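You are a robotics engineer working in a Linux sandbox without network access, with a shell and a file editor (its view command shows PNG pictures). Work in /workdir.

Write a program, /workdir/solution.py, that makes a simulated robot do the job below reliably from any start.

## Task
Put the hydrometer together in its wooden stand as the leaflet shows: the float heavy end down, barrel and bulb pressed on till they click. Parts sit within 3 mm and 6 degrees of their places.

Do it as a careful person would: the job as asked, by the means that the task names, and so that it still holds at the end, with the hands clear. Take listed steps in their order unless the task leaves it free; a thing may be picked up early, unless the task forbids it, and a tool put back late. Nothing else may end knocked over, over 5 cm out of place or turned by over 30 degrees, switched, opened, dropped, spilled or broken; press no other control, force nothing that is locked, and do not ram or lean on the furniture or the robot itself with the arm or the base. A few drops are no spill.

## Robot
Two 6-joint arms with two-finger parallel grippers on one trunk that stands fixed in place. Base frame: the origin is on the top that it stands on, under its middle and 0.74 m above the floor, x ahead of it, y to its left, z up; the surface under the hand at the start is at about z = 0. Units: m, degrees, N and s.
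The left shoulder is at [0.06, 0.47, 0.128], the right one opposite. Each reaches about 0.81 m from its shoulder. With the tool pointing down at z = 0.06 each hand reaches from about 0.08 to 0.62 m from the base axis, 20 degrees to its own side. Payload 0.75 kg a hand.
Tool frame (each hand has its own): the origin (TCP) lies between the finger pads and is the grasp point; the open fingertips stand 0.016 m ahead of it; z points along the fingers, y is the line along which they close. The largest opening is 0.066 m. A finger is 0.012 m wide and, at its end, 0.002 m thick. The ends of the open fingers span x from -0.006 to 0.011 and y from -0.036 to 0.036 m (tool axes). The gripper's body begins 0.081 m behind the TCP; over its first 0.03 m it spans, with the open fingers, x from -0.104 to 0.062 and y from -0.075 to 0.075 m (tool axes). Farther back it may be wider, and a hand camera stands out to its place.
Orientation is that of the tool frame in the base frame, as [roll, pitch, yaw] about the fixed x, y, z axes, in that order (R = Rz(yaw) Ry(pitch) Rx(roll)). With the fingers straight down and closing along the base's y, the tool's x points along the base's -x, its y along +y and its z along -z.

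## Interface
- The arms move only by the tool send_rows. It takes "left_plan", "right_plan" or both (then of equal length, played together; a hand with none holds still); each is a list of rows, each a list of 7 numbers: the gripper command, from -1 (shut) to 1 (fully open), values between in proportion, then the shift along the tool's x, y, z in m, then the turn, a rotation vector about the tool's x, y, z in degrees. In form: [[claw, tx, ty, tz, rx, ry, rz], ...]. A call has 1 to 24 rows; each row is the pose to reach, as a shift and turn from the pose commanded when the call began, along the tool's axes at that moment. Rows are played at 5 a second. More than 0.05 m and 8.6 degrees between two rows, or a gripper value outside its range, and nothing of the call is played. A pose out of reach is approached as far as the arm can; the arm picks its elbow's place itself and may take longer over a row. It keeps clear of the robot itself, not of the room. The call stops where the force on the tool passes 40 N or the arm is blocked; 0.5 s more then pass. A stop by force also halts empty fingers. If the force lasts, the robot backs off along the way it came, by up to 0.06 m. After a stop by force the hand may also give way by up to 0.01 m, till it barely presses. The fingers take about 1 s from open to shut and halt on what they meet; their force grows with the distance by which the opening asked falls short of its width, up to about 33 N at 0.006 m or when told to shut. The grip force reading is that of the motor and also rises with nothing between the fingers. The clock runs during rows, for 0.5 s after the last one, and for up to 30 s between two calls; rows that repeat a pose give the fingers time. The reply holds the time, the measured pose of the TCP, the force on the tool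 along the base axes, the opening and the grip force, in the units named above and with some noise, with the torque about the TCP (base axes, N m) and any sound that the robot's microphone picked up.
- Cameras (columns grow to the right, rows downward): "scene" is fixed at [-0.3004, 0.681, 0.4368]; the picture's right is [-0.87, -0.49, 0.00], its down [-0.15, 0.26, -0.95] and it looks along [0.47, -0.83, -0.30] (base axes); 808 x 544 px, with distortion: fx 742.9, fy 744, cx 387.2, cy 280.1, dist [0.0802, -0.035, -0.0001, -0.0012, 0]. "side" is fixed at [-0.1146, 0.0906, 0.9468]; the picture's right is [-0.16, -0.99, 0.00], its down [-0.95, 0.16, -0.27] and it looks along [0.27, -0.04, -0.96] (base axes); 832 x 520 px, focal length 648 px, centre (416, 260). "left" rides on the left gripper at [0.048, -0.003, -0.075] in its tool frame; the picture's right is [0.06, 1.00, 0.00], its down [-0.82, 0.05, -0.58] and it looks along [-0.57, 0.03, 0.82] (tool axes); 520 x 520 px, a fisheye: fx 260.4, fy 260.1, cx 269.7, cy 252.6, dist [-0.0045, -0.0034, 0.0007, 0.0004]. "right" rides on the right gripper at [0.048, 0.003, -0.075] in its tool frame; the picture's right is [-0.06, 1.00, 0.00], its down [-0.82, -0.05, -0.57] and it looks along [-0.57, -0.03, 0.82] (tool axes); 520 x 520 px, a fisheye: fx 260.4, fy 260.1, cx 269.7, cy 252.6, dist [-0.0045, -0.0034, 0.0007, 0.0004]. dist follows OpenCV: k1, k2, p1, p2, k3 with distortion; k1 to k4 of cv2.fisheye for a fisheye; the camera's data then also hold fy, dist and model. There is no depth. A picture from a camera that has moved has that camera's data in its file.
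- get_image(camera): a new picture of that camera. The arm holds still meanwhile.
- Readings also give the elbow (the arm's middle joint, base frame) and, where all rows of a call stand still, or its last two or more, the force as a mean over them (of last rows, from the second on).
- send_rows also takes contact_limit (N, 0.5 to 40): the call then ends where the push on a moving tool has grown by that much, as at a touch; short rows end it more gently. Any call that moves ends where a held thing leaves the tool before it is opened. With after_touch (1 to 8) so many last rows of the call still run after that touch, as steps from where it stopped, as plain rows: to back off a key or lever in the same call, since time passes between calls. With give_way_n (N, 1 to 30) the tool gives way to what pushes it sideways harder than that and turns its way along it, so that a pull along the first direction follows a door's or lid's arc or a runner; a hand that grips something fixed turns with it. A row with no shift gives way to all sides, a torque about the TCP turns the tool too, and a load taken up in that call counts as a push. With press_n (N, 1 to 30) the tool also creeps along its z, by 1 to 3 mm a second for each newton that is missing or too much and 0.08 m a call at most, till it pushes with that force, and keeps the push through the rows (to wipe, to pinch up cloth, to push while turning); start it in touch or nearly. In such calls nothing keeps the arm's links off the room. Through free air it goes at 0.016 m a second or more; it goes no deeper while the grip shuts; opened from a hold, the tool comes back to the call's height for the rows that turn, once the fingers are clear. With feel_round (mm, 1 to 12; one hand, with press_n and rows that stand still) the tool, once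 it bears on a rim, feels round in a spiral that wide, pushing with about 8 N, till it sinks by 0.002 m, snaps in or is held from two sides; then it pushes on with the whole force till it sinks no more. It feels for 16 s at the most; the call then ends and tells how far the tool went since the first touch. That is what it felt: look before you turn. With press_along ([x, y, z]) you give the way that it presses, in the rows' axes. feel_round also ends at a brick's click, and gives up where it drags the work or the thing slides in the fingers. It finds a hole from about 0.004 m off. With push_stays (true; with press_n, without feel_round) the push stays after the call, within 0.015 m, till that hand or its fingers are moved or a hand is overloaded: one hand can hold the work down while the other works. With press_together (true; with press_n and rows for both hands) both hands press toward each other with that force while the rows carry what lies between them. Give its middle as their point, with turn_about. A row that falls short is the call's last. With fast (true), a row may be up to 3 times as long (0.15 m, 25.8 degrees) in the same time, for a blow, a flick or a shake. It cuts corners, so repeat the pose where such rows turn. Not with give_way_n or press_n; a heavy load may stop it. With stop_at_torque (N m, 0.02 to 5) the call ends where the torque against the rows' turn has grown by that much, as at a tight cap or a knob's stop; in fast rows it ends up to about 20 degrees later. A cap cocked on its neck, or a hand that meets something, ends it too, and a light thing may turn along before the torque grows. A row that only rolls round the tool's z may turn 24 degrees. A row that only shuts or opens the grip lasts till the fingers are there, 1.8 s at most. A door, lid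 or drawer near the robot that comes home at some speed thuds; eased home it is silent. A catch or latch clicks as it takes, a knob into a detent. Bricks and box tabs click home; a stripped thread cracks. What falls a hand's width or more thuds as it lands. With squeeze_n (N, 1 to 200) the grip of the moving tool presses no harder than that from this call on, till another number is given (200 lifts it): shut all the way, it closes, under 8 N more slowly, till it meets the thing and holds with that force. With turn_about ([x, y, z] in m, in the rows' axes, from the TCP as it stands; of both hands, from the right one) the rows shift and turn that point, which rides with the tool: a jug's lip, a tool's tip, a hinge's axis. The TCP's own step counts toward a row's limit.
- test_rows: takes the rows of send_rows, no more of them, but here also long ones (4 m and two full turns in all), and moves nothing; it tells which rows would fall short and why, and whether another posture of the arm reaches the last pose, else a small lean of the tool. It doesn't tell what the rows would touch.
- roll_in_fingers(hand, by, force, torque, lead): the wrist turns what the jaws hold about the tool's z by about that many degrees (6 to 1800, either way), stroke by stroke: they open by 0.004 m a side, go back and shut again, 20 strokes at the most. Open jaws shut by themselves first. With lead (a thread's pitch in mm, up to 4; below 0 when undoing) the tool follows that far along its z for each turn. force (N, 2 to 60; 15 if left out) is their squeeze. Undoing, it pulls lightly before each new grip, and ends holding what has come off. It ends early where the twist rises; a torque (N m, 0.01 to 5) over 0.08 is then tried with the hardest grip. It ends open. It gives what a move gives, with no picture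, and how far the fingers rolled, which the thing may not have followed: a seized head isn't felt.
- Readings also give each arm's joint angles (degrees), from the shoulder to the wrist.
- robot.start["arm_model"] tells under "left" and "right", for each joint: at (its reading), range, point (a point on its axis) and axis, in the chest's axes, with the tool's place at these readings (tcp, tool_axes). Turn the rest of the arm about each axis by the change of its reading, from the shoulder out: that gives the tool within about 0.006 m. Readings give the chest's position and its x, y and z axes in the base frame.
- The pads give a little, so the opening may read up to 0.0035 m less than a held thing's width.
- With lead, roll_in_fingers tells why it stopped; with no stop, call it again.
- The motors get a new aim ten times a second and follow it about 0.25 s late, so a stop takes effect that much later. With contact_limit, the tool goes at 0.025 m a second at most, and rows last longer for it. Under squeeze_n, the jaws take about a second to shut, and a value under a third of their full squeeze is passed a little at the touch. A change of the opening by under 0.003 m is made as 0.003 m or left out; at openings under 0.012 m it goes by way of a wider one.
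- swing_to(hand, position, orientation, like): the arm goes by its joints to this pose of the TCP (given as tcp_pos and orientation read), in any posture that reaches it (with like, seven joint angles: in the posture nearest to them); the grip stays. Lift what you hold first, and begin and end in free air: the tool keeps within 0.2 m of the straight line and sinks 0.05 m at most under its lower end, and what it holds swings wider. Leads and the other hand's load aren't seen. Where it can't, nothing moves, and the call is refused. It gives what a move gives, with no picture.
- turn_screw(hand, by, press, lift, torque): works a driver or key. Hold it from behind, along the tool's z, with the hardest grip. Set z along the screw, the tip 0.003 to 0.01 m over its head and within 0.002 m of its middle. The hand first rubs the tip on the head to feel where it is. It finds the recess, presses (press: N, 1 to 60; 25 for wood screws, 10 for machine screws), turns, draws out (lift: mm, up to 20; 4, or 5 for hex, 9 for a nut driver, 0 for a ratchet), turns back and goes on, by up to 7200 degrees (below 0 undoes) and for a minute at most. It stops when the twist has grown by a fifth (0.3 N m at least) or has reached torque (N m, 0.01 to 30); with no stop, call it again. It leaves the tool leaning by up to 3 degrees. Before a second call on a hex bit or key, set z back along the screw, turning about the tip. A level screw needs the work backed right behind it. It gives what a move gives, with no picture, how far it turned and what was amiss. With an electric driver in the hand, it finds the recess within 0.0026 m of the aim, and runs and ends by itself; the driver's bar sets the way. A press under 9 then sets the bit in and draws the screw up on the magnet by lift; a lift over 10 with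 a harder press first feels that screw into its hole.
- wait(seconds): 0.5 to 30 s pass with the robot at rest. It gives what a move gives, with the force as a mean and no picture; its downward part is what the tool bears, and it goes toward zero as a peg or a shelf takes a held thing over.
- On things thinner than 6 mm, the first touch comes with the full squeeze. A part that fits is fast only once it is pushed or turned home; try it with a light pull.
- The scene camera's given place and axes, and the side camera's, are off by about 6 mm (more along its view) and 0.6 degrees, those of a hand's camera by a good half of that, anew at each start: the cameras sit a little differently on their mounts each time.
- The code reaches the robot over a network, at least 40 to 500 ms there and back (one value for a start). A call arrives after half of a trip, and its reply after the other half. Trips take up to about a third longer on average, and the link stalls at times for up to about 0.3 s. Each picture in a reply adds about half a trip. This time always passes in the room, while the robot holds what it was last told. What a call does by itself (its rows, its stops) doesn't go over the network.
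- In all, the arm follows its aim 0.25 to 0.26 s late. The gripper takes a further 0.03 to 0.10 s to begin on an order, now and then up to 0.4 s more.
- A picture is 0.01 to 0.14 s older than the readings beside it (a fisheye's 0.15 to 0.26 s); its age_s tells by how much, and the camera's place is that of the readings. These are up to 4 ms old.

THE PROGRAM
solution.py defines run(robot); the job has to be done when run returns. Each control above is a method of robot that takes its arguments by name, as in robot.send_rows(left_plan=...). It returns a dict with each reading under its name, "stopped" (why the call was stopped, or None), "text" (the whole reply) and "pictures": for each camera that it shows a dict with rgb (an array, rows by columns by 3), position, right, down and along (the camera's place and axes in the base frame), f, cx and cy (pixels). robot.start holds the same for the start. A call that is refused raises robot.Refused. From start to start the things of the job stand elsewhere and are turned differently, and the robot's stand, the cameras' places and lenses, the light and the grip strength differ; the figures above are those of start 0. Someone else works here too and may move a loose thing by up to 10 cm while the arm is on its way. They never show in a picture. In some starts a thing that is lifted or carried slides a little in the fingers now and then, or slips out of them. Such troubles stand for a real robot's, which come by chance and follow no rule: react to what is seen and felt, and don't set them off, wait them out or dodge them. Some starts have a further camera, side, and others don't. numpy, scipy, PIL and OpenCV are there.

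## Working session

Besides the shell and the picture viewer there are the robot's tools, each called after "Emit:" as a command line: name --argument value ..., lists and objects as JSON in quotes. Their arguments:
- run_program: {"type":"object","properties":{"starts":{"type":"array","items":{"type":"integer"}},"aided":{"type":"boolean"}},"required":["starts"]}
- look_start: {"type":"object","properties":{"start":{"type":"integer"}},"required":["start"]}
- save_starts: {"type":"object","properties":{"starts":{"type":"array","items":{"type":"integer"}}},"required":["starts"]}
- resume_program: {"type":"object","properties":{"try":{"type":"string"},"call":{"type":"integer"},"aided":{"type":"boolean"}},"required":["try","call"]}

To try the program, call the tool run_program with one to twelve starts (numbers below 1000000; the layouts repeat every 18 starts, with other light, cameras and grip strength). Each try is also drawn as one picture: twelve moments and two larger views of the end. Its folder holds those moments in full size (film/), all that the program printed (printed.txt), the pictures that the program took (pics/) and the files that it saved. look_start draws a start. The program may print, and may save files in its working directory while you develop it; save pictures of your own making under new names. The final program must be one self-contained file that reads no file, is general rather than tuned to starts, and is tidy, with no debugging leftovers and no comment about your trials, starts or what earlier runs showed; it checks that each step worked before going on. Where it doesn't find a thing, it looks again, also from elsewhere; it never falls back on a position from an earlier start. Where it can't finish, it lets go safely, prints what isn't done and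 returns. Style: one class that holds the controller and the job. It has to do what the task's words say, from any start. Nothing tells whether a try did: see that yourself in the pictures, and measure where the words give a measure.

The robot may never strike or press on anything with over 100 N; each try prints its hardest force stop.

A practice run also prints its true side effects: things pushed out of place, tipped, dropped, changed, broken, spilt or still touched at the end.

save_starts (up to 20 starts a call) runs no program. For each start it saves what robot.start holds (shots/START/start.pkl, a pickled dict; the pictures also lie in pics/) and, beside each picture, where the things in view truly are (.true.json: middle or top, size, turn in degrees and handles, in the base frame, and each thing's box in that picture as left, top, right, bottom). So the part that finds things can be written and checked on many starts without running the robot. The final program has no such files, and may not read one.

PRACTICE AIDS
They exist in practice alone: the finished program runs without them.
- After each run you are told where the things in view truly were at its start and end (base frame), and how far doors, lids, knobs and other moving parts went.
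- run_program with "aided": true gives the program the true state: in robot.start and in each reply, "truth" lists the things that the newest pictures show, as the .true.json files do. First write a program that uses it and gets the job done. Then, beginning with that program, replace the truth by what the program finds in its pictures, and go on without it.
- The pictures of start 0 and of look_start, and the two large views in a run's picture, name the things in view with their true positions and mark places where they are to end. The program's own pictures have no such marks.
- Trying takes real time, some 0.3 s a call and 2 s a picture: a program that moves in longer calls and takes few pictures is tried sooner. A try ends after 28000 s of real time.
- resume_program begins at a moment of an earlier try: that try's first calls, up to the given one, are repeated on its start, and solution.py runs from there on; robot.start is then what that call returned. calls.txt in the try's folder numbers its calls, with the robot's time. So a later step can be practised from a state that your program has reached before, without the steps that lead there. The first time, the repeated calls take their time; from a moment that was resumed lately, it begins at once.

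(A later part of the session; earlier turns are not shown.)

```bash
cd /workdir; cat src/c_vision.py
```

```text
# ---------------------------------------------------------------- pictures

TABLE_COLOUR = np.array([103., 120., 106.])
CONTRAST = np.zeros((PLAIN + 1, 3), np.float32)
CONTRAST[[WOOD, WHITE, DARK, RED, YELLOW, BLUE, GREEN]] = [
    (1, -.5, -.2), (.5, -.4, .5), (-.2, -.4, -.2), (1, -1, 0), (.6, 0, -.6), (-.7, -.4, .5), (-.6, .2, -.4)]
UNSEEN = 255


def camera_frame(picture):
    left, _, right = np.linalg.svd(np.array([picture['right'], picture['down'], picture['along']]).T)
    return frame(left @ right, picture['position'])


def lens_radius(picture, angle):
    square = np.minimum(angle * angle, 2)
    k = picture['dist']
    return angle * (1 + square * (k[0] + square * (k[1] + square * (k[2] + square * k[3]))))


def project(picture, points):
    radius = length(points[..., :2]) + 1e-12
    scale = lens_radius(picture, np.arctan2(radius, points[..., Z])) / radius
    return points[..., :2] * scale[..., None] * (picture['f'], picture['fy']) + (picture['cx'], picture['cy'])


def sight_lines(picture, pixels):
    flat = (pixels - np.array([picture['cx'], picture['cy']])) / (picture['f'], picture['fy'])
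    angle = radius = length(flat)[..., None] + 1e-9
    for _ in range(3):
        angle = angle + radius - lens_radius(picture, angle)
    return np.concatenate([flat / radius * np.sin(angle), np.cos(angle)], -1)


def lookup(labels, pixels):
    column, row = np.moveaxis(np.rint(pixels).astype(int), -1, 0)
    height, width = labels.shape
    inside = (column > 1) & (row > 1) & (column < width - 2) & (row < height - 2)
    return np.where(inside, labels[row * inside, column * inside], UNSEEN)


def paints_of(image):
    """The paint that each pixel shows, in an image balanced to the colour of the table."""
    smooth = cv2.GaussianBlur(image, (0, 0), .9) + 1
    red, blue = np.log(smooth[..., 0] / smooth[..., 1]), np.log(smooth[..., 2] / smooth[..., 1])
    paints = np.full(red.shape, OTHER, np.uint8)
    paints[(red + blue < -.14) & (red < -.04) & (blue > -.3)] = TABLE
    paints[(red + blue >= -.14) & (red > -.09) & (red < .12) & (blue < .1) & (smooth[..., 1] > 85)] = WHITE
    paints[(red > .14) & (blue < -.22)] = WOOD
    paints[(red > .05) & (blue < -.4 - .7 * red)] = YELLOW
    paints[(red > .55) & (blue > -.4)] = RED
    paints[(blue > .15) & (red < -.1)] = BLUE
    paints[(red < -.4) & (blue < -.15)] = GREEN
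    paints[smooth.max(-1) < 52] = DARK
    return paints


def facets(mesh, pose):
    """Corners, centres and visibility of a mesh's facets, in camera axes."""
    this = apply(pose, mesh.points)
    following = np.roll(this, -1, 1)
    centres = (this[:-1] + this[1:] + following[:-1] + following[1:]) / 4
    facing = (np.cross(following[:-1] - this[1:], following[1:] - this[:-1]) * centres).sum(-1) < 0
    return this, following, centres, facing


def drawing(picture, shape, pose):
    """Pixel corners, distances and labels of the facets that face the camera."""
    corners, depths, labels = [], [], []
    for mesh in shape.meshes:
        this, _, centres, facing = facets(mesh, pose)
        facing &= unit(centres)[..., Z] > .3
        a = np.rint(project(picture, this) * 16).astype(np.int32)
        b = np.roll(a, -1, 1)
        corners.append(np.stack([a[:-1], b[:-1], b[1:], a[1:]], 2)[facing])
        beneath = shape.paint in (WOOD, WHITE) and mesh is shape.meshes[0]
        depths.append(length(centres)[facing] + beneath)
        labels.append(shape.label + mesh.paints[np.nonzero(facing)[0]])
    return [np.concatenate(column) for column in (corners, depths, labels)]


def render(hidden, drawings):
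    corners, depths, labels = (np.concatenate(column) for column in zip(*drawings))
    canvas = np.zeros(hidden.shape, np.uint8)
    order = np.argsort(-depths)
    for quad, value in zip(corners[order], labels[order].tolist()):
        cv2.fillConvexPoly(canvas, quad, value, cv2.LINE_8, 4)
    canvas[hidden] = UNSEEN
    return canvas


def edge_points(picture, pose, starts, ends, inner, paints):
    """Points spaced along edges given in camera axes, with the outward normal of each in the picture."""
    span = length(project(picture, ends) - project(picture, starts)) / 3
    counts = np.where(span > .02, np.clip(np.ceil(span), 1, 40), 0).astype(int)
    edge = np.repeat(np.arange(len(counts)), counts)
    share = (np.arange(len(edge)) - np.repeat(np.cumsum(counts) - counts, counts) + .5) / counts[edge]
    points = starts[edge] + (ends - starts)[edge] * share[:, None]
    pixels = project(picture, points)
    normals = unit(project(picture, points + (ends - starts)[edge] * .01) - pixels)[:, ::-1] * (1, -1)
    inward = project(picture, points + (inner[edge] - points) * .01) - pixels
    normals *= -np.sign((inward * normals).sum(1))[:, None]
    return Record(points=apply(inverse(pose), points), pixels=pixels, normals=normals, paints=paints[edge],
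                  weights=np.minimum(span[edge] / counts[edge], 1))


def outline(picture, shape, pose):
    """Points on a thing's silhouette and on the borders between its paints."""
    edges = []
    for mesh in shape.meshes:
        this, following, centres, facing = facets(mesh, pose)
        paints = np.broadcast_to(mesh.paints[:, None], facing.shape)
        shown = np.pad(paints * facing, ((1, 1), (0, 0)))
        below, above = ((shown[1:-1] != beside) & (beside != BLUE) for beside in (shown[:-2], shown[2:]))
        for border, starts, ends in ((below, this[:-1], following[:-1]), (above, this[1:], following[1:]),
                                     (~np.roll(facing, 1, 1), this[:-1], this[1:]),
                                     (~np.roll(facing, -1, 1), following[:-1], following[1:])):
            border = border & facing & (paints != PLAIN)
            edges.append((starts[border], ends[border], centres[border], paints[border]))
    return edge_points(picture, pose, *(np.concatenate(column) for column in zip(*edges)))


def subset(edges, chosen):
    return Record(**{key: value[chosen] for key, value in vars(edges).items()})


def finger_corners(opening):
    return np.array([(FINGER_OUTLINE + (0, opening / 2, 0)) * (1, side, 1) for side in (-1, 1)])


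def finger_outline(picture, pose, opening):
    corners = apply(pose, finger_corners(opening))
    inner = np.repeat(corners[:, [0, 2, 4]].mean(1), 4, 0)
    return edge_points(picture, pose, corners[:, :-1].reshape(-1, 3), corners[:, 1:].reshape(-1, 3), inner,
                       np.full(8, DARK))


def finger_mask(picture, pose, opening):
    height, width = picture['rgb'].shape[:2]
    mask = np.zeros((height, width), np.uint8)
    for corners, far in zip(apply(pose, finger_corners(opening)), (-1000, 1000)):
        line = project(picture, np.linspace(corners[:-1], corners[1:], 8, axis=1).reshape(-1, 3))
        foot = line[-1] + 300 * unit(line[-1] - line[-2])
        shape = np.r_[[(far, line[0, 1] - 8), line[0] - (0, 8)], line[2:], [foot, (far, foot[1])]]
        cv2.fillPoly(mask, [np.rint(shape).astype(np.int32)], 1)
    mask[int(.86 * height):] = 1
    return cv2.dilate(mask, np.ones((5, 5))) > 0


def find_edges(image, pixels, normals, paints, reach):
    """Offset along each normal of the nearest clear step from the given paint to anything else, and its strength."""
    steps = np.arange(-reach - 2.5, reach + 2.6, .5)
    across = normals[:, None, None, ::-1] * (1, -1) * np.array([-1, 0, 1])[:, None]
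    spots = (pixels[:, None, None] + normals[:, None, None] * steps[:, None, None] + across).astype(np.float32)
    spots = spots.reshape(len(pixels), -1, 2)
    colours = cv2.remap(image, spots[..., 0], spots[..., 1], cv2.INTER_LINEAR, borderMode=cv2.BORDER_REPLICATE)
    profile = colours.reshape(len(pixels), len(steps), 3, 3).mean(2)
    change = (profile[:, :-4] + profile[:, 1:-3] - profile[:, 3:-1] - profile[:, 4:]) / 2
    slope = np.where(paints[:, None] == GLASS, np.minimum(length(change), 7 + .05 * length(change)),
                     (change * CONTRAST[paints][:, None]).sum(-1))
    before, at, after, steps = slope[:, :-2], slope[:, 1:-1], slope[:, 2:], steps[3:-3]
    peaks = (at >= before) & (at > after)
    best = np.argmax(peaks * np.minimum(at, 25 + .1 * at) * np.exp(-.5 * (steps / reach) ** 2), 1)
    before, at, after, peaks = (values[np.arange(len(best)), best] for values in (before, at, after, peaks))
    return steps[best] + peaks * .25 * (before - after) / np.minimum(before - 2 * at + after, -1e-6), at * peaks


def pixel_slopes(picture, pose, points):
    """Pixels of a thing's points, and how they move when the thing moves along and about its own axes."""
    pixels = project(picture, apply(pose, points))
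    moved = project(picture, apply(pose @ twist(np.eye(6) * 1e-6), points))
    return pixels, np.moveaxis(moved - pixels, 0, -1) * 1e6
```

```bash
cd /workdir; cat src/d_class.py
```

```text
# ---------------------------------------------------------------- controller and job

class Trouble(Exception):
    """A step did not go as planned."""


class Assembler:
    def __init__(self, robot):
        self.robot = robot
        self.random = np.random.default_rng(0)
        self.slots, size = {}, 0
        for name in (*SIDE, *MODELS):
            self.slots[name] = slice(size, size + (len(ARM_DOUBT) if name in SIDE else 6))
            size = self.slots[name].stop
        self.doubt = np.diag(np.r_[ARM_DOUBT, ARM_DOUBT, np.zeros(6 * len(MODELS))] ** 2)
        self.things = {}
        self.heard = ''
        self.arms = {hand: Record(angles=None, error=NO_ERROR.copy(), sag=np.zeros(6), claw=1., table=TABLE_COLOUR)
                     for hand in SIDE}
        self.read(robot.start)
        for hand, arm in self.arms.items():
            arm.aim = arm.angles.copy()
            arm.stated_mount = inverse(tool_frame(hand, arm.angles)) @ camera_frame(robot.start['pictures'][hand])

    # ------------------------------------------------------------ what is known

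    def read(self, reply):
        self.heard += reply.get('heard', '')
        for hand, arm in self.arms.items():
            sign = -SIDE[hand]
            angles = np.radians(reply[hand + '_joint angles'])[[0, 1, 3, 4, 5, 6]] * [sign, 1, 1, sign, 1, sign]
            axes = Rotation.from_euler('xyz', reply[hand + '_orientation'], degrees=True).as_matrix()
            self.note_posture(hand, angles, frame(axes, reply[hand + '_tcp_pos']))
            arm.opening, arm.force = reply[hand + '_width'], np.array(reply[hand + '_contact_force'])

    def note_posture(self, hand, angles, tool):
        """Sharpens the coarse joint readings by the tool's pose, and lets the joints' play drift with the motion."""
        arm, nominal = self.arms[hand], tool_frame(hand, angles)
        scale = spread(.1, .1, .1, .04, .04, .04)
        slopes = jacobian(hand, angles) / scale[:, None]
        miss = (untwist(inverse(nominal) @ tool).reshape(2, 3) @ nominal[:3, :3].T).ravel() / scale
        angles = angles + np.linalg.solve(slopes.T @ slopes + np.eye(6) / (.06 * DEG) ** 2, slopes.T @ miss)
        if arm.angles is not None:
            kept = np.exp(-np.abs(angles - arm.angles).max() / (15 * DEG))
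            play = np.arange(len(self.doubt))[self.slots[hand]][PLAY]
            arm.error[PLAY] *= kept
            self.doubt[play] *= kept
            self.doubt[:, play] *= kept
            self.doubt[play, play] += (1 - kept ** 2) * ARM_DOUBT[PLAY] ** 2
        arm.angles = angles

    def pose(self, name, step=None):
        """Best guess of a tool's or thing's frame in the base frame, optionally after steps of the filter's state."""
        own = np.zeros(len(self.doubt))[self.slots[name]] if step is None else step[..., self.slots[name]]
        if name in SIDE:
            return tool_frame(name, self.arms[name].angles, self.arms[name].error + own)
        thing = self.things[name]
        return (self.pose(thing.carrier, step) if thing.carrier else np.eye(4)) @ thing.pose @ twist(own)

    def camera(self, hand, step=None):
        error = self.arms[hand].error + (0 if step is None else step[..., self.slots[hand]])
        return self.pose(hand, step) @ camera_mount(hand) @ twist(error[..., MOUNT])

    def expected(self, hand, name):
        """Where a camera should see a thing, how that depends on the filter's state, and its covariance."""
        steps = np.r_[[np.zeros(len(self.doubt))], np.eye(len(self.doubt)) * 1e-6]
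        poses = inverse(self.camera(hand, steps)) @ self.pose(name, steps)
        slopes = untwist(inverse(poses[0]) @ poses[1:]).T * 1e6
        return Record(pose=poses[0], slopes=slopes, doubt=slopes @ self.doubt @ slopes.T)

    def assume(self, name, pose, doubt, carrier=None):
        """Starts afresh with a thing at a pose, give or take some motion, both in its carrier's axes."""
        self.things[name] = Record(pose=pose, carrier=carrier, shape=MODELS[name])
        self.doubt[self.slots[name]] = self.doubt[:, self.slots[name]] = 0
        self.loosen(name, doubt)

    def loosen(self, name, doubt):
        root = np.kron(np.eye(2), self.things[name].pose[:3, :3].T) * doubt
        root[5] *= name in (*FIXTURES, 'collar')
        self.doubt[self.slots[name], self.slots[name]] += root @ root.T

    def absorb(self, guess, fit):
        floor = np.eye(6) + fit.sureness @ np.diag(spread(.15, .15, .15, .1, .1, .1) ** 2)
        sureness, pull = np.linalg.solve(floor, fit.sureness), np.linalg.solve(floor, fit.pull)
        gain = self.doubt @ guess.slopes.T @ np.linalg.inv(np.eye(6) + sureness @ guess.doubt)
        step = gain @ pull
        self.doubt -= gain @ sureness @ guess.slopes @ self.doubt
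        self.doubt = (self.doubt + self.doubt.T) / 2
        for hand, arm in self.arms.items():
            arm.error += step[self.slots[hand]]
        for name, thing in self.things.items():
            thing.pose = thing.pose @ twist(step[self.slots[name]])

    def held(self, hand):
        return next((name for name, thing in self.things.items() if thing.carrier == hand), None)

    # ------------------------------------------------------------ seeing

    def take_view(self, hand):
        arm = self.arms[hand]
        picture = self.robot.get_image(camera=hand)['pictures'][hand]
        self.note_posture(hand, arm.angles, camera_frame(picture) @ inverse(arm.stated_mount))
        rgb = picture['rgb'].astype(np.float32)
        rays = sight_lines(picture, np.dstack(np.meshgrid(*map(np.arange, rgb.shape[1::-1])))[::4, ::4])
        camera = self.camera(hand)
        ground = self.hit(camera, rays, 0)
        colours = cv2.blur(rgb, (5, 5))[::4, ::4][self.in_workplace(ground) & (rays[..., Z] > .6)]
        colours = colours[colours.min(1) > 30]
        greenness = colours[:, 1] ** 2 / (colours[:, 0] * colours[:, 2])
        if len(colours) > 200:
            arm.table = np.median(colours[greenness > .9 * np.percentile(greenness, 90)], 0)
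        view = Record(hand=hand, picture=picture, image=(rgb * (TABLE_COLOUR / arm.table)).astype(np.float32))
        if not self.held(hand) and arm.opening > .03:
            self.fit_fingers(view)
        rim = cv2.resize(rays[..., Z], rgb.shape[1::-1]) < np.cos(60 * DEG)
        view.hidden = rim | finger_mask(picture, self.expected(hand, hand).pose, arm.opening)
        view.paints = np.where(view.hidden, np.uint8(UNSEEN), paints_of(view.image))
        return view

    @staticmethod
    def hit(camera, rays, height):
        """Where sight lines meet a level plane."""
        rays = rays @ camera[:3, :3].T
        return camera[:3, 3] + rays * ((height - camera[Z, 3]) / np.minimum(rays[..., Z], -1e-3))[..., None]

    @staticmethod
    def in_workplace(points):
        return ((points[..., :2] > WORKPLACE[0]) & (points[..., :2] < WORKPLACE[1])).all(-1)

    def fit_fingers(self, view):
        guess, opening = self.expected(view.hand, view.hand), self.arms[view.hand].opening
        reaches = (24, 16, 10, 5, 3, 2) if guess.doubt[X, X] > (1.5 * MM) ** 2 else (3, 2)
        fit = self.fit(view, guess, guess.pose, lambda pose: finger_outline(view.picture, pose, opening), reaches)
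        if fit.support > .6:
            self.absorb(guess, fit)

    def others(self, view, name):
        back = inverse(self.camera(view.hand))
        return [drawing(view.picture, thing.shape, back @ self.pose(other))
                for other, thing in self.things.items() if other != name]

    def visible_edges(self, view, name, pose, others):
        shape = self.things[name].shape
        edges = outline(view.picture, shape, pose)
        labels = render(view.hidden, others + [drawing(view.picture, shape, pose)])
        inside, outside = (lookup(labels, edges.pixels + edges.normals * gap) for gap in (-1.4, 2))
        edges.shown = (inside == shape.label + edges.paints) & (outside != UNSEEN) & (outside % 16 != edges.paints)
        edges.deep = lookup(labels, edges.pixels - edges.normals * 5.5) == inside
        return edges

    @staticmethod
    def fit(view, guess, pose, edges_at, reaches=(4, 3, 2, 1.5)):
        """Pulls an outline onto the picture's edges, held back by the guess."""
        result = Record(pose=pose, support=0, amount=0, strain=0)
        for index, reach in enumerate(reaches):
            if index % 2 == 0:
                edges = edges_at(result.pose)
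            if edges.weights.sum() < 4:
                return Record(pose=pose, support=0, amount=0, strain=0)
            pixels, slopes = pixel_slopes(view.picture, result.pose, edges.points)
            offsets, strengths = find_edges(view.image, pixels, edges.normals, edges.paints, reach)
            rows = np.einsum('nk,nkj->nj', edges.normals, slopes)
            step = untwist(inverse(guess.pose) @ result.pose)
            targets = offsets + rows @ step
            for width in (1, .5, .35):
                misses = targets - rows @ step
                weights = edges.weights * np.clip((strengths - 3) / 10, 0, 1) / (1 + (misses / width / reach) ** 2) ** 2
                result.sureness, result.pull = rows.T @ (rows * weights[:, None]), rows.T @ (weights * targets)
                force = np.linalg.solve(np.eye(6) + result.sureness @ guess.doubt, result.pull)
                step = guess.doubt @ force
            telling = edges.weights * np.where(edges.paints == GLASS, .15, 1)
            result.pose, result.strain, result.amount = guess.pose @ twist(step), step @ force, telling.sum()
            result.support = telling @ ((np.abs(targets - rows @ step) < 1) & (strengths > 5)) / result.amount
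        return result

    def search(self, view, guess, edges, count=400):
        """The pose, among those that the guess allows, whose outline best parts the right paints from the rest."""
        edges = subset(edges, edges.shown & (edges.paints != GLASS))
        if edges.weights.sum() < 4:
            return guess.pose, 0
        edges = subset(edges, self.random.choice(len(edges.weights), 60, p=edges.weights / edges.weights.sum()))
        gaps = np.where(edges.deep & (np.arange(60) % 2 == 0), 5, 1.8)[:, None] * edges.normals
        distances = length(apply(guess.pose, edges.points))[:, None]
        probes = np.concatenate([sight_lines(view.picture, edges.pixels + sign * gaps) * distances for sign in (-1, 1)])
        probes = apply(inverse(guess.pose), probes)
        sizes, axes = np.linalg.eigh(guess.doubt)
        best = np.zeros(6)
        for scale in (1.2, .4, .15):
            draws = best + self.random.normal(size=(count, 6)) * scale * (np.arange(count) > 0)[:, None]
            poses = guess.pose @ twist(draws @ (axes * np.sqrt(np.abs(sizes))).T)
            inside, outside = np.split(lookup(view.paints, project(view.picture, apply(poses, probes))), 2, 1)
            seen = (inside != UNSEEN) & (outside != UNSEEN)
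            right = (inside == edges.paints).astype(int) - (outside == edges.paints)
            scores = (right * seen).sum(1) / np.maximum(seen.sum(1), 45)
            winner = np.argmax(scores - .004 * (draws ** 2).sum(1))
            best = draws[winner]
        return poses[winner], scores[winner]

    def match(self, view, name, others):
        """Fits a thing near where it is expected. None if too little of it should be in sight."""
        guess = self.expected(view.hand, name)
        edges = self.visible_edges(view, name, guess.pose, others)
        if edges.weights @ edges.shown < max(8, .2 * edges.weights.sum()):
            return None

        def edges_at(pose):
            found = self.visible_edges(view, name, pose, others)
            return subset(found, found.shown)

        slopes = pixel_slopes(view.picture, guess.pose, edges.points[edges.shown])[1]
        sway = np.sqrt(np.einsum('nki,ij,nkj->n', slopes, guess.doubt, slopes).mean())
        fit = self.fit(view, guess, self.search(view, guess, edges)[0] if sway > 1.5 else guess.pose, edges_at)
        fit.guess, fit.share = guess, fit.amount / edges.weights.sum()
        return fit

    def track(self, view, name):
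        """True if the thing is seen where it is expected, False if it is missed there, None if that is hidden."""
        fit = self.match(view, name, self.others(view, name))
        if fit is None:
            return None
        if fit.support > .55 and fit.strain < 40:
            self.absorb(fit.guess, fit)
            return True
        return False

    def look(self, hand):
        view = self.take_view(hand)
        view.seen = {name: self.track(view, name) for name in MODELS if name in self.things}
        return view

    # ------------------------------------------------------------ planning

    def angles_for(self, hand, tool):
        """The joint readings at which the tool truly has these poses."""
        angles = ideal_angles(hand, tool)
        for _ in range(3):
            slip = inverse(tool_frame(hand, angles, self.arms[hand].error)) @ tool_frame(hand, angles)
            angles = ideal_angles(hand, tool @ slip)
        return angles

    def obstacles(self, hand, ignore=()):
        solids = ROOM + MAST + ARM_FEET
        for name, thing in self.things.items():
            if name not in ignore and thing.carrier != hand:
                solids += placed(self.pose(name), MODELS[name].solids)
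        other, = set(SIDE) - {hand}
        frames = joint_frames(other, self.parking(other))
        return solids + placed(frames[2], [drum(55, -50, 350)]) + placed(frames[5], [box(210, 170, -250, 20, -35)])

    def cargo_balls(self, name, grip):
        balls = []
        for solid in placed(grip, MODELS[name].solids):
            radius, half = solid.half
            size = min(radius, half)
            ring = np.r_[circle(radius - size)[::6], [(0, 0)]] if radius > size else np.zeros((1, 2))
            spots = np.array([(*xy, z) for xy in ring for z in np.linspace(size - half, half - size, int(half / size) + 1)])
            balls += [(*spot, size) for spot in apply(solid.pose, spots)]
        return np.array(balls)

    def clearance(self, hand, angles, opening, solids, cargo=np.zeros((0, 4)), finger_solids=None):
        """Least gap between the arm and anything else. The fingers need less room than the rest."""
        _, shoulder, elbow, _, _, tool = joint_frames(hand, angles, self.arms[hand].error)
        links = ((tool, HAND_BALLS), (elbow, FOREARM_BALLS), (shoulder, UPPER_ARM_BALLS))
        centres = np.concatenate([apply(pose, balls[:, :3]) for pose, balls in links], -2)
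        gaps = [distance(solids, centres) - np.concatenate([balls[:, 3] for _, balls in links]) - 4 * MM]
        tips = np.r_[finger_balls(opening), cargo]
        gaps.append(distance(solids if finger_solids is None else finger_solids, apply(tool, tips[:, :3])) - tips[:, 3])
        outer = np.r_[HAND_BALLS[HAND_BALLS[:, X] != 0], tips[::6]]
        for link, solid in ((shoulder, drum(45, 0, 320)), (elbow, drum(22, 0, 270))):
            own = distance([solid], apply(inverse(link) @ tool, outer[:, :3])) - outer[:, 3]
            gaps.append(np.where(own > 0, np.inf, own))
        return np.concatenate(gaps, -1).min(-1)

    def room_at(self, hand, tools, *surroundings, **options):
        """Joint readings for tool poses, and the clearance there: minus infinity where the arm cannot go."""
        angles = self.angles_for(hand, tools)
        usable = joint_room(hand, angles) > 0
        gaps = np.full(usable.shape, -np.inf)
        if usable.any():
            gaps[usable] = self.clearance(hand, angles[usable], *surroundings, **options)
        return angles, gaps

    def spaced(self, hand, start, end, step=.03):
        """Postures from start (left out) to end, close enough together to be rows."""
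        tools = tool_frame(hand, np.linspace(start, end, 13))
        moves = untwist(inverse(tools[:-1]) @ tools[1:])
        count = 12 * max(length(moves[:, :3]).max() / step, length(moves[:, 3:]).max() / (step * 240 * DEG))
        return np.linspace(start, end, int(count) + 2)[1:]

    def route(self, hand, goal):
        """Postures to pass through on the way to a goal, well clear of everything."""
        arm, solids, name = self.arms[hand], self.obstacles(hand), self.held(hand)
        cargo = self.cargo_balls(name, self.things[name].pose) if name else np.zeros((0, 4))
        ends = np.array([arm.angles, goal])
        end_gaps = self.clearance(hand, ends, arm.opening, solids, cargo)
        end_tools = tool_frame(hand, ends, arm.error)

        def free(start, end):
            path = self.spaced(hand, start, end, .015)
            gone = length(tool_frame(hand, path, arm.error)[:, None, :3, 3] - end_tools[:, :3, 3])
            needed = np.minimum((end_gaps - 2 * MM + .15 * gone).min(1), 20 * MM)
            return (self.clearance(hand, path, arm.opening, solids, cargo) > needed).all()

        if free(*ends):
            return [goal]
        offsets = self.random.normal(size=(150, 1, 3)) * .04 + np.linspace(.02, .22, 150)[:, None, None] * (0, 0, 1)
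        vias = self.angles_for(hand, shift(*np.moveaxis(offsets, -1, 0)) @ end_tools).reshape(-1, 6)
        blend = self.random.random((len(vias), 1))
        vias = np.r_[vias, vias * blend + self.random.permutation(vias) * (1 - blend)]
        vias = vias[joint_room(hand, vias) > 0]
        vias = vias[self.clearance(hand, vias, arm.opening, solids, cargo) > 22 * MM]
        costs = [length((vias - end) * (3, 3, 2, 1, 1, .4)) for end in ends]
        for via in vias[np.argsort(costs[0] + costs[1])[:25]]:
            if free(ends[0], via) and free(via, goal):
                return [via, goal]
        exits = [[via for via in vias[np.argsort(cost)[:60:2]] if free(end, via)][::3] for end, cost in zip(ends, costs)]
        for first in exits[0]:
            for second in exits[1]:
                if free(first, second):
                    return [first, second, goal]
        raise Trouble('there is no free way for the %s arm' % hand)

    # ------------------------------------------------------------ moving

    def play(self, hand, aims, **options):
        """Sends joint aims as rows. False if the arm was stopped or fell short."""
        arm = self.arms[hand]
        for first in range(0, len(aims), 24):
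            batch = aims[first:first + 24]
            moves = untwist(inverse(tool_frame(hand, arm.aim)) @ tool_frame(hand, batch))
            rows = np.c_[np.full(len(batch), arm.claw), moves[:, :3], moves[:, 3:] / DEG].tolist()
            reply = self.robot.send_rows(**{hand + '_plan': rows}, **options)
            self.read(reply)
            if reply['stopped'] or any('out of reach' in key for key in reply):
                arm.aim = arm.angles.copy()
                return False
            arm.aim = batch[-1]
        return True

    def follow(self, hand, path, **options):
        """Leads each joint by its sag and friction so that it comes to rest on the path's end, and learns the sag."""
        arm = self.arms[hand]
        before, wanted = arm.angles, path[-1] - arm.angles
        lead = np.where(np.abs(wanted) > .04 * DEG, arm.sag + np.sign(wanted) * FRICTION, arm.aim - arm.angles - wanted)
        if not self.play(hand, np.r_[path, path[-1:]] + lead, **options):
            raise Trouble('the %s arm was held up' % hand)
        lag, moved = arm.aim - arm.angles, arm.angles - before
        arm.sag += .6 * (np.abs(moved) > .2 * DEG) * (lag - np.sign(moved) * FRICTION - arm.sag)
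        arm.sag = np.clip(arm.sag, lag - FRICTION, lag + FRICTION)

    def travel(self, hand, goal):
        for via in self.route(hand, goal):
            self.follow(hand, self.spaced(hand, self.arms[hand].angles, via))

    def glide(self, hand, tool, step=.008, **options):
        """Moves the tool along a straight line."""
        start = self.pose(hand)
        move = untwist(inverse(start) @ tool)
        count = int(max(length(move[:3]) / step, length(move[3:]) / (3 * DEG))) + 1
        path = self.angles_for(hand, start @ twist(np.linspace(0, 1, count + 1)[1:, None] * move))
        if joint_room(hand, path).min() < -.9 * DEG:
            raise Trouble('the %s arm cannot reach that far' % hand)
        self.follow(hand, path, **options)

    def nudge(self, hand, move):
        """A short shift of the aim, which is the steadiest way to place the tool."""
        shares = np.r_[np.linspace(0, 1, int(length(move) / (4 * MM)) + 2)[1:], 1]
        aims = ideal_angles(hand, shift(*np.outer(move, shares)) @ tool_frame(hand, self.arms[hand].aim))
        if not self.play(hand, aims):
            raise Trouble('the %s arm was held up' % hand)

    def swing(self, hand, angles):
        """A move by the joints, which also makes the robot's own aim known."""
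        arm, tool, sign = self.arms[hand], tool_frame(hand, angles), -SIDE[hand]
        like = np.insert(angles * [sign, 1, 1, sign, 1, sign], 2, 0) / DEG
        orientation = Rotation.from_matrix(tool[:3, :3]).as_euler('xyz', degrees=True)
        self.read(self.robot.swing_to(hand=hand, position=tool[:3, 3].tolist(), orientation=orientation.tolist(),
                                      like=like.tolist()))
        arm.aim, arm.sag = angles, np.zeros(6)

    def set_opening(self, hand, opening, **options):
        arm = self.arms[hand]
        arm.claw = float(np.clip(2 * opening / OPENING - 1, -1, 1))
        self.play(hand, np.array([arm.aim] * 2), **options)

    @staticmethod
    def parking(hand):
        return ideal_angles(hand, shift(.33, .43 * SIDE[hand], .3) @ pointing(0, 0))

    def wake(self):
        """Lifts both hands above the leaflet and takes them to their own sides."""
        for hand, arm in self.arms.items():
            parking = self.parking(hand)
            for goal in (np.r_[arm.angles[0], parking[1:5], arm.angles[5]], parking):
                self.follow(hand, self.spaced(hand, arm.angles, goal))
            self.swing(hand, parking)

    def view_spot(self, hands, spot, reach, lean, azimuth=None, shunned=()):
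        """Takes a hand to where its camera has a spot in sight, and returns that hand."""
        grid = np.meshgrid(np.arange(0, 360, 15) * DEG, np.arange(-20, 70, 10) * DEG, reach * np.array([.8, 1, 1.3]))
        azimuths, leans, reaches = (values.ravel() for values in grid)
        tools = shift(*spot) @ pointing(azimuths, leans) @ shift(0, 0, -reaches)
        choices = []
        for hand in hands:
            angles, gaps = self.room_at(hand, tools, OPENING, self.obstacles(hand))
            costs = (np.abs(leans - lean) + 2 * np.abs(np.log(reaches / reach)) + np.where(gaps > 20 * MM, 0, np.inf)
                     + .05 * length(angles - self.arms[hand].angles))
            if azimuth is not None:
                costs += 1 - np.cos(azimuths - azimuth)
            choices.append((costs.min(), hand, angles[costs.argmin()]))
        cost, hand, angles = min(choices, key=lambda choice: choice[0])
        if cost == np.inf:
            raise Trouble('no camera can be brought there')
        self.engage(hand)
        self.travel(hand, angles)
        return hand

    def engage(self, hand):
        other, = set(SIDE) - {hand}
        if length(self.arms[other].angles - self.parking(other)) > 10 * DEG:
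            self.travel(other, self.parking(other))
```

```bash
cd /workdir; cat src/e_job.py; cat dev/t1.py dev/rec.py dev/fake.py dev/plan1.py dev/sheet.py dev/build.py
```

```text
    # ------------------------------------------------------------ choosing a grip

    def seated(self, name, height):
        """The frame on the axis of a part's host at some height."""
        return self.pose(STEPS[name].host) @ shift(0, 0, height)

    def fixed_solids(self, hand, name):
        """What the arm must keep clear of while it works on a part, and the same without that part's supports."""
        return self.obstacles(hand, (name,))

    def place_options(self, hand, name, grips, opening):
        """For each grip (tool in part axes), the best turn about the host's axis, and what that place costs."""
        task, solids = STEPS[name], self.obstacles(hand, (name,))
        turns = turn(Z, np.arange(0, 360, 10) * DEG)
        lowest = {'collar': 90 * MM, 'float': 60 * MM}.get(name, task.seat + 4 * MM)
        gaps, rooms = np.inf, np.inf
        for height in (task.entry + 25 * MM, lowest):
            tools = self.seated(name, height) @ turns @ grips[:, None]
            angles, gap = self.room_at(hand, tools, opening, solids, finger_solids=ROOM)
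            gaps, rooms = np.minimum(gaps, gap), np.minimum(rooms, joint_room(hand, angles))
        costs = np.where(gaps > 2 * MM, 0, np.inf) + self.tightness(gaps, rooms)
        forearm = joint_frames(hand, angles)[3]
        levers = np.cross(tools[..., :3, 3] - forearm[..., :3, 3], (0, 0, 1))
        costs += np.abs((levers * forearm[..., :3, Z]).sum(-1)) * (12 if task.snaps else 3)
        return turns[costs.argmin(1)], costs.min(1)

    @staticmethod
    def tightness(gaps, rooms):
        return 3 * np.exp(-np.maximum(gaps, 0) / (5 * MM)) + 3 * np.exp(-np.maximum(rooms, 0) / (2 * DEG))

    def choose_grip(self, name):
        """The hand and grip that best suit both where the part lies and where it has to go."""
        task, pose = STEPS[name], self.pose(name)
        first = 0 if name == 'collar' else np.arctan2(pose[Z, Y], pose[Z, X])
        spins = turn(Z, first + np.arange(0, 360, 60 if name == 'collar' else 10) * DEG)
        leans = np.arange(0, 105, 5) * DEG
        choices = []
        for hand in SIDE:
            solids = self.obstacles(hand, (name,))
            for rank, (height, width) in enumerate(task.grips):
                opening = min(width + 20 * MM, OPENING)
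                grips = shift(0, 0, height) @ pointing(0, leans) @ inverse(task.pad)
                costs = (self.place_options(hand, name, grips, opening)[1] + 2 * np.abs(leans - task.lean) + .3 * rank)
                grips, costs = spins @ grips[np.isfinite(costs), None], costs[np.isfinite(costs), None]
                tools = pose @ grips
                angles, gaps = self.room_at(hand, tools, opening, solids + placed(pose, MODELS[name].solids),
                                            finger_solids=solids)
                rooms = joint_room(hand, angles)
                for other in (tools @ shift(0, 0, -.05), shift(0, 0, task.lift) @ tools):
                    angles, gap = self.room_at(hand, other, opening, solids)
                    gaps, rooms = np.minimum(gaps, gap), np.minimum(rooms, joint_room(hand, angles))
                costs = costs + np.where(gaps > 0, 0, np.inf) + self.tightness(gaps, rooms) + 5 * tools[..., Z, Y] ** 2
                if costs.size:
                    best = np.unravel_index(costs.argmin(), costs.shape)
                    choices.append(Record(cost=costs[best], hand=hand, grip=grips[best], width=width, opening=opening,
                                          gap=gaps[best], room=rooms[best]))
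        choice = min(choices, key=lambda choice: choice.cost, default=Record(cost=np.inf))
        if choice.cost == np.inf:
            raise Trouble('the %s cannot be gripped where it is' % name)
        return choice

    # ------------------------------------------------------------ taking a part

    def pick(self, name):
        choice = self.choose_grip(name)
        hand, arm, task = choice.hand, self.arms[choice.hand], STEPS[name]
        self.engage(hand)
        self.set_opening(hand, choice.opening)
        self.travel(hand, self.angles_for(hand, self.pose(name) @ choice.grip @ shift(0, 0, -.05)))
        if not self.look(hand).seen[name]:
            self.find(name)
            return self.pick(name)
        self.glide(hand, self.pose(name) @ choice.grip @ shift(0, 0, -.02))
        self.look(hand)
        for _ in range(4):
            miss = (self.pose(name) @ choice.grip - self.pose(hand))[:3, 3]
            if length(miss) < 1 * MM:
                break
            self.nudge(hand, miss if length(miss) < 6 * MM else miss * .8)
        self.look(hand)
        if name in ('nozzle', 'collar', 'bulb'):
            for n in (1, 2, 3, 5, 8, 15, 200):
                if n <= task.squeeze:
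                    self.set_opening(hand, 0, squeeze_n=n); self.play(hand, np.array([arm.aim] * 3)); print('squeeze', n, arm.opening)
        self.set_opening(hand, 0, squeeze_n=task.squeeze)
        print('grip', arm.opening)
        part = inverse(self.pose(hand)) @ self.pose(name)
        self.assume(name, part, spread(1.5, 1.5, 1.5, 2, 2, 2), hand)
        if name in ('nozzle', 'collar', 'bulb'):
            self.things[name].shape = squashed(MODELS[name], part[Y, :3], min(1, (arm.opening + .001) / choice.width))
        self.glide(hand, shift(0, 0, task.lift) @ self.pose(hand), .005)
        self.loosen(name, spread(1, 1, 1, 2, 2, 2))
        self.look(hand)
        return choice

    # ------------------------------------------------------------ putting a part in its place

    def aligned(self, hand, name, height):
        """The tool's pose that has the held part on its host's axis, with its foot at some height."""
        part, seat = self.pose(name), self.seated(name, height)
        swing = Rotation.align_vectors([seat[:3, Z]], [part[:3, Z]])[0].as_matrix()
        return frame(swing @ part[:3, :3], seat[:3, 3]) @ inverse(self.things[name].pose)

    def foot(self, name):
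        """Where a part's foot is, in its host's frame."""
        return (inverse(self.seated(name, 0)) @ self.pose(name))[:3, 3]

    def lower(self, hand, name, end, offset=(0, 0)):
        """Lowers the held part step by step, keeping its foot on the host's axis. False if it meets something."""
        behind, foot = 0, self.foot(name)
        while foot[Z] > end:
            drop = 2 * MM if abs(foot[Z] - STEPS[name].entry) < 9 * MM or foot[Z] < end + 6 * MM else 6 * MM
            self.nudge(hand, self.seated(name, 0)[:3, :3] @ np.r_[offset - foot[:2], -drop])
            before, foot = foot, self.foot(name)
            behind = max(0, behind + drop - before[Z] + foot[Z])
            print('(%.1f %.1f %.1f b%.1f f%.0f)' % (*foot / MM, behind / MM, self.arms[hand].force[Z]), end='')
            if behind > 5 * MM:
                return False
        return True

    def press(self, hand, name):
        arm = self.arms[hand]
        free, posture = arm.aim.copy(), arm.angles.copy()
        self.heard = ''
        goal = self.angles_for(hand, self.aligned(hand, name, STEPS[name].seat))
        for force in (0, 3, 6, 9, 12, 15, 18, 21, 24, 27, 30):
            aim = free + goal - posture - jacobian(hand, goal)[Z] * force / STIFFNESS
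            ok = self.play(hand, np.linspace(arm.aim, aim, 4)[[1, 2, 3, 3]])
            print('   press', force, ok, self.foot(name) / MM, (arm.angles - goal) / DEG, arm.force, self.heard)
            if 'snap' in self.heard or not ok:
                break
        self.play(hand, np.linspace(arm.aim, free + goal - posture, 4)[[1, 2, 3, 3]])
        print('   eased', self.foot(name) / MM, arm.force)

    def insert(self, hand, name, opening):
        task, grip = STEPS[name], inverse(self.things[name].pose)
        spin, cost = self.place_options(hand, name, grip[None], opening)
        self.travel(hand, self.angles_for(hand, self.seated(name, task.entry + .025) @ spin[0] @ grip))
        self.look(hand)
        self.glide(hand, self.aligned(hand, name, task.entry + .02))
        for offset in self.offsets(name):
            print('\nOFFSET', offset, end='')
            self.glide(hand, self.aligned(hand, name, task.entry + .02))
            self.glide(hand, self.aligned(hand, name, task.entry + .01))
            self.look(hand)
            self.lower(hand, name, task.entry + .006, np.array(offset) * MM)
            self.look(hand)
            print(self.lower(hand, name, task.entry - .005, np.array(offset) * MM))
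            if offset != (0, 0):
                self.glide(hand, shift(0, 0, .012) @ self.pose(hand))
        if not task.snaps:
            print(self.lower(hand, name, {'nozzle': .014, 'collar': .07, 'float': .06}[name]))
        self.look(hand)
        if task.snaps:
            self.press(hand, name)
            self.look(hand)
        self.set_opening(hand, opening)
        self.assume(name, shift(0, 0, task.seat), spread(.5, .5, 2, 1, 1, 30), task.host)
        self.look(hand)
        self.glide(hand, self.pose(hand) @ shift(0, 0, -.06))
        self.look(hand)


STAND = {2: (.12, -.02), 3: (.12, -.02), 7: (.12, -.02), 8: (.12, -.02), 6: (.13, -.03), 16: (.18, -.08), 17: (.19, .007)}
LAYOUT = 9
MID = dict(nozzle=.0295, barrel=.0675, collar=.007, float=.0475, bulb=.036)


class Debug(Assembler):
    count = 0

    def offsets(self, n):
        return {'barrel': [(1, 0), (-1, 0), (0, 1), (0, -1), (2, 0), (-2, 0), (0, 2), (0, -2)], 'bulb': [(1, 0), (-1, 0), (0, 1), (0, -1), (2, 0), (-2, 0), (0, 2), (0, -2)]}.get(n, []) + [(0, 0)]

    def find(self, n):
        self.robot.get_image(camera='side'); self.robot.get_image(camera='scene')
        t = self.robot.truth[TRUE[n]]; c = t['centre']; print('FIND', n, t)
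        self.tries = getattr(self, 'tries', 0) + 1; assert self.tries < 5
        T = shift(c[0], c[1], max(0, t['foot_top_z'][0])) @ turn(Z, (t['yaw'] + 30 * (n == 'collar')) * DEG)
        if n == 'bulb': T = shift(*c) @ turn(Z, t['yaw'] * DEG) @ turn(Y, -78 * DEG) @ shift(0, 0, -.036)
        self.assume(n, T, spread(2, 2, 1, 1, 1, 15))

    def look(self, hand):
        v = super().look(hand); R = self.robot; self.count += 1
        im = cv2.resize((255 * (v.picture['rgb'][:, :, ::-1] / 255.) ** .7).astype(np.uint8), None, fx=2, fy=2, interpolation=cv2.INTER_CUBIC)
        for n in self.things:
            e = self.visible_edges(v, n, self.expected(hand, n).pose, self.others(v, n))
            for u in e.pixels[e.shown]: cv2.circle(im, tuple(int(a * 16) for a in (u + .5) * 2 - .5), 14, (255, 0, 255) if v.seen[n] else (0, 0, 255), -1, shift=4)
        cv2.imwrite('look%02d.jpg' % self.count, im)
        print('\nL%d c%d %s' % (self.count, len(R.calls), hand[0]), ' '.join(n[:3] + {True: '+', False: '-'}[s] for n, s in v.seen.items() if s is not None), end=' ')
        n = self.held(hand)
        if n and TRUE[n] in R.truth:
            t = R.truth[TRUE[n]]; T = self.pose(n)
            print('err', np.round((apply(T, np.array([[0, 0, MID[n]]]))[0] - t['centre']) / MM, 1), 'tilt', round(np.degrees(np.arccos(T[2, 2])), 1), t['tilt'], np.round(self.things[n].pose[:3, 3] / MM, 1), end=' ')
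        R.views.append(dict(hand=hand, picture=v.picture, camera=self.camera(hand), poses={n: self.pose(n) for n in self.things}, truth=dict(R.truth), opening=self.arms[hand].opening, held=n, tool=self.pose(hand)))
        return v


def run(robot):
    R = Recorder(robot); R.views = []; A = Debug(R)
    try:
        for n, t in TRUE.items():
            if t not in R.truth: print('no', t); continue
            t = R.truth[t]; c = t['centre']; T = shift(c[0], c[1], max(0, t['foot_top_z'][0])) @ turn(Z, (t['yaw'] + 30 * (n == 'collar')) * DEG)
            if n == 'leaflet': T = shift(c[0], c[1], 0) @ turn(Z, t['yaw'] * DEG) @ shift(0, -.0965, 0)
            if n == 'bulb': T = shift(*c) @ turn(Z, t['yaw'] * DEG) @ turn(Y, -78 * DEG) @ shift(0, 0, -.036)
            A.assume(n, T, spread(2, 2, 0, 0, 0, 1) if 'rack' in n else spread(10, 10, 0, 0, 0, 3) if n == 'leaflet' else spread(2, 2, 1, 1, 1, 15) if n != 'bulb' else spread(3, 3, 1, 3, 3, 10))
        s = STAND.get(LAYOUT, (.18, .02)); A.stand = np.r_[s, 0]
        A.assume('stand', shift(*s, 0) @ turn(Z, -90 * DEG), spread(.2, .2, 0, 0, 0, 1))
        A.wake()
        for h in SIDE:
            for y, az in ((.1, 180), (0, -90 * SIDE[h])):
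                A.view_spot([h], (.17, y * SIDE[h], 0), .27, 0, az * DEG); A.look(h)
        for n in PARTS:
            print('=====', n)
            c = A.pick(n); A.insert(c.hand, n, c.opening)
            R.get_image(camera='scene')
    except Exception: traceback.print_exc()
    R.save(views=R.views)


import pickle, time, traceback
np.set_printoptions(precision=2, suppress=True, linewidth=200)
TRUE = {'nozzle': 'rubber nozzle', 'collar': 'yellow collar', 'float': 'striped float', 'barrel': 'clear barrel', 'bulb': 'red rubber bulb',
        'leaflet': 'leaflet', 'short rack': 'drying rack', 'long rack': 'long drying rack'}


class Recorder:
    def __init__(self, robot):
        self.robot, self.start, self.Refused, self.calls = robot, robot.start, robot.Refused, []
        self.truth = {t['name']: t for t in robot.start.get('truth') or []}
        self.time = 0

    def __getattr__(self, name):
        def call(**k):
            r = getattr(self.robot, name)(**k)
            self.calls.append((name, k, r))
            self.time = r.get('time', self.time)
            self.truth.update({t['name']: t for t in r.get('truth') or []})
            odd = [(a, b) for a, b in r.items() if 'allow a turn' not in a and not a.startswith(('left_', 'right_', 'chest', 'text', 'truth', 'pictures', 'stopped', 'time', 'taken', 'stops so'))]
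            if r.get('stopped') or odd:
                print('  !! call', len(self.calls), 't', self.time, r.get('stopped'), odd)
            return r
        return call

    def save(self, **extra):
        pickle.dump(dict(start=self.start, calls=self.calls, **extra), open('rec.pkl', 'wb'))
from core import *
import vis
np.set_printoptions(precision=2, suppress=True, linewidth=200)
TRUE = {'nozzle': 'rubber nozzle', 'collar': 'yellow collar', 'float': 'striped float', 'barrel': 'clear barrel', 'bulb': 'red rubber bulb',
        'leaflet': 'leaflet', 'short rack': 'drying rack', 'long rack': 'long drying rack'}
def true_pose(n,t):
    c = t['centre']; T = shift(c[0], c[1], max(0, t['foot_top_z'][0])) @ turn(Z, t['yaw'] * DEG)
    if n == 'leaflet': T = shift(c[0], c[1], 0) @ turn(Z, t['yaw'] * DEG) @ shift(0, -.0965, 0)
    if n == 'bulb': T = shift(*c) @ turn(Z, t['yaw'] * DEG) @ turn(Y, -78 * DEG) @ shift(0, 0, -.036)
    return T
def layout(s):
    th={}
    for k in (s%18,s%18+18): th.update(vis.truth(k))
    return th
def make(s):
    A=Assembler(Record(start=vis.load(s))); th=layout(s)
    for n,t in TRUE.items():
        if t in th: A.assume(n,true_pose(n,th[t]),np.zeros(6))
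    return A
STAND={2:(.12,-.02),3:(.12,-.02),7:(.12,-.02),8:(.12,-.02),6:(.13,-.03),16:(.18,-.08),17:(.19,.007)}
def stand_pose(s): return shift(*STAND.get(s%18,(.18,.02)),0)@turn(Z,-90*DEG)
from fake import *; import time,sys
for s in map(int,sys.argv[1:]) if sys.argv[1:] else range(18):
    A=make(s); A.assume('stand',stand_pose(s),np.zeros(6))
    for h in SIDE: A.arms[h].angles=A.parking(h)
    out=[]
    for n in PARTS:
        if n not in A.things: out.append('%s missing'%n); A.assume(n,shift(0,0,STEPS[n].seat),np.zeros(6),STEPS[n].host); continue
        t=time.process_time()
        try:
            c=A.choose_grip(n); T=A.pose(n)@c.grip
            out.append('%s %s c%.1f tilt%3.0f az%4.0f g%2.0f r%2.0f'%(n[:3],c.hand[0],c.cost,np.degrees(np.arccos(-c.grip[2,2])),np.degrees(np.arctan2(T[1,2],T[0,2])),c.gap*1000,c.room/DEG))
        except Trouble as e: out.append('%s FAIL %s'%(n,A.pose(n)[:3,3]))
        A.assume(n,shift(0,0,STEPS[n].seat),np.zeros(6),STEPS[n].host)
    print(s,' | '.join(out),'%.1fs'%(time.process_time()-t))
"""sheet.py RUN n1 n2 ... [crop]: contact sheet of look pictures"""
import sys,cv2,glob,numpy as np; from plot import grid
d=glob.glob('/workdir/runs/%03d_*'%int(sys.argv[1].split(':')[0])+(sys.argv[1].split(':')[1] if ':' in sys.argv[1] else ''))[0]; ims=[]
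full='full' in sys.argv
for n in [a for a in sys.argv[2:] if a.isdigit()]:
    im=cv2.imread('%s/look%02d.jpg'%(d,int(n))); im=cv2.resize(im,(660,660),interpolation=cv2.INTER_AREA) if full else im[150:810,210:870].copy()
    cv2.putText(im,n,(5,25),0,.8,(0,255,255),2); ims.append(im)
cv2.imwrite('/workdir/v/a.png',grid(ims,min(3,len(ims)) if len(ims)!=4 else 2))
"""build.py [tail.py ...]: concatenates src parts (+ dev tails) into solution.py and dev/core.py"""
import sys,glob
core=''.join(open(f).read() for f in sorted(glob.glob('/workdir/src/?_*.py')))
open('/workdir/dev/core.py','w').write(core)
open('/workdir/solution.py','w').write(core+''.join(open('/workdir/dev/'+f).read() for f in sys.argv[1:]))
```

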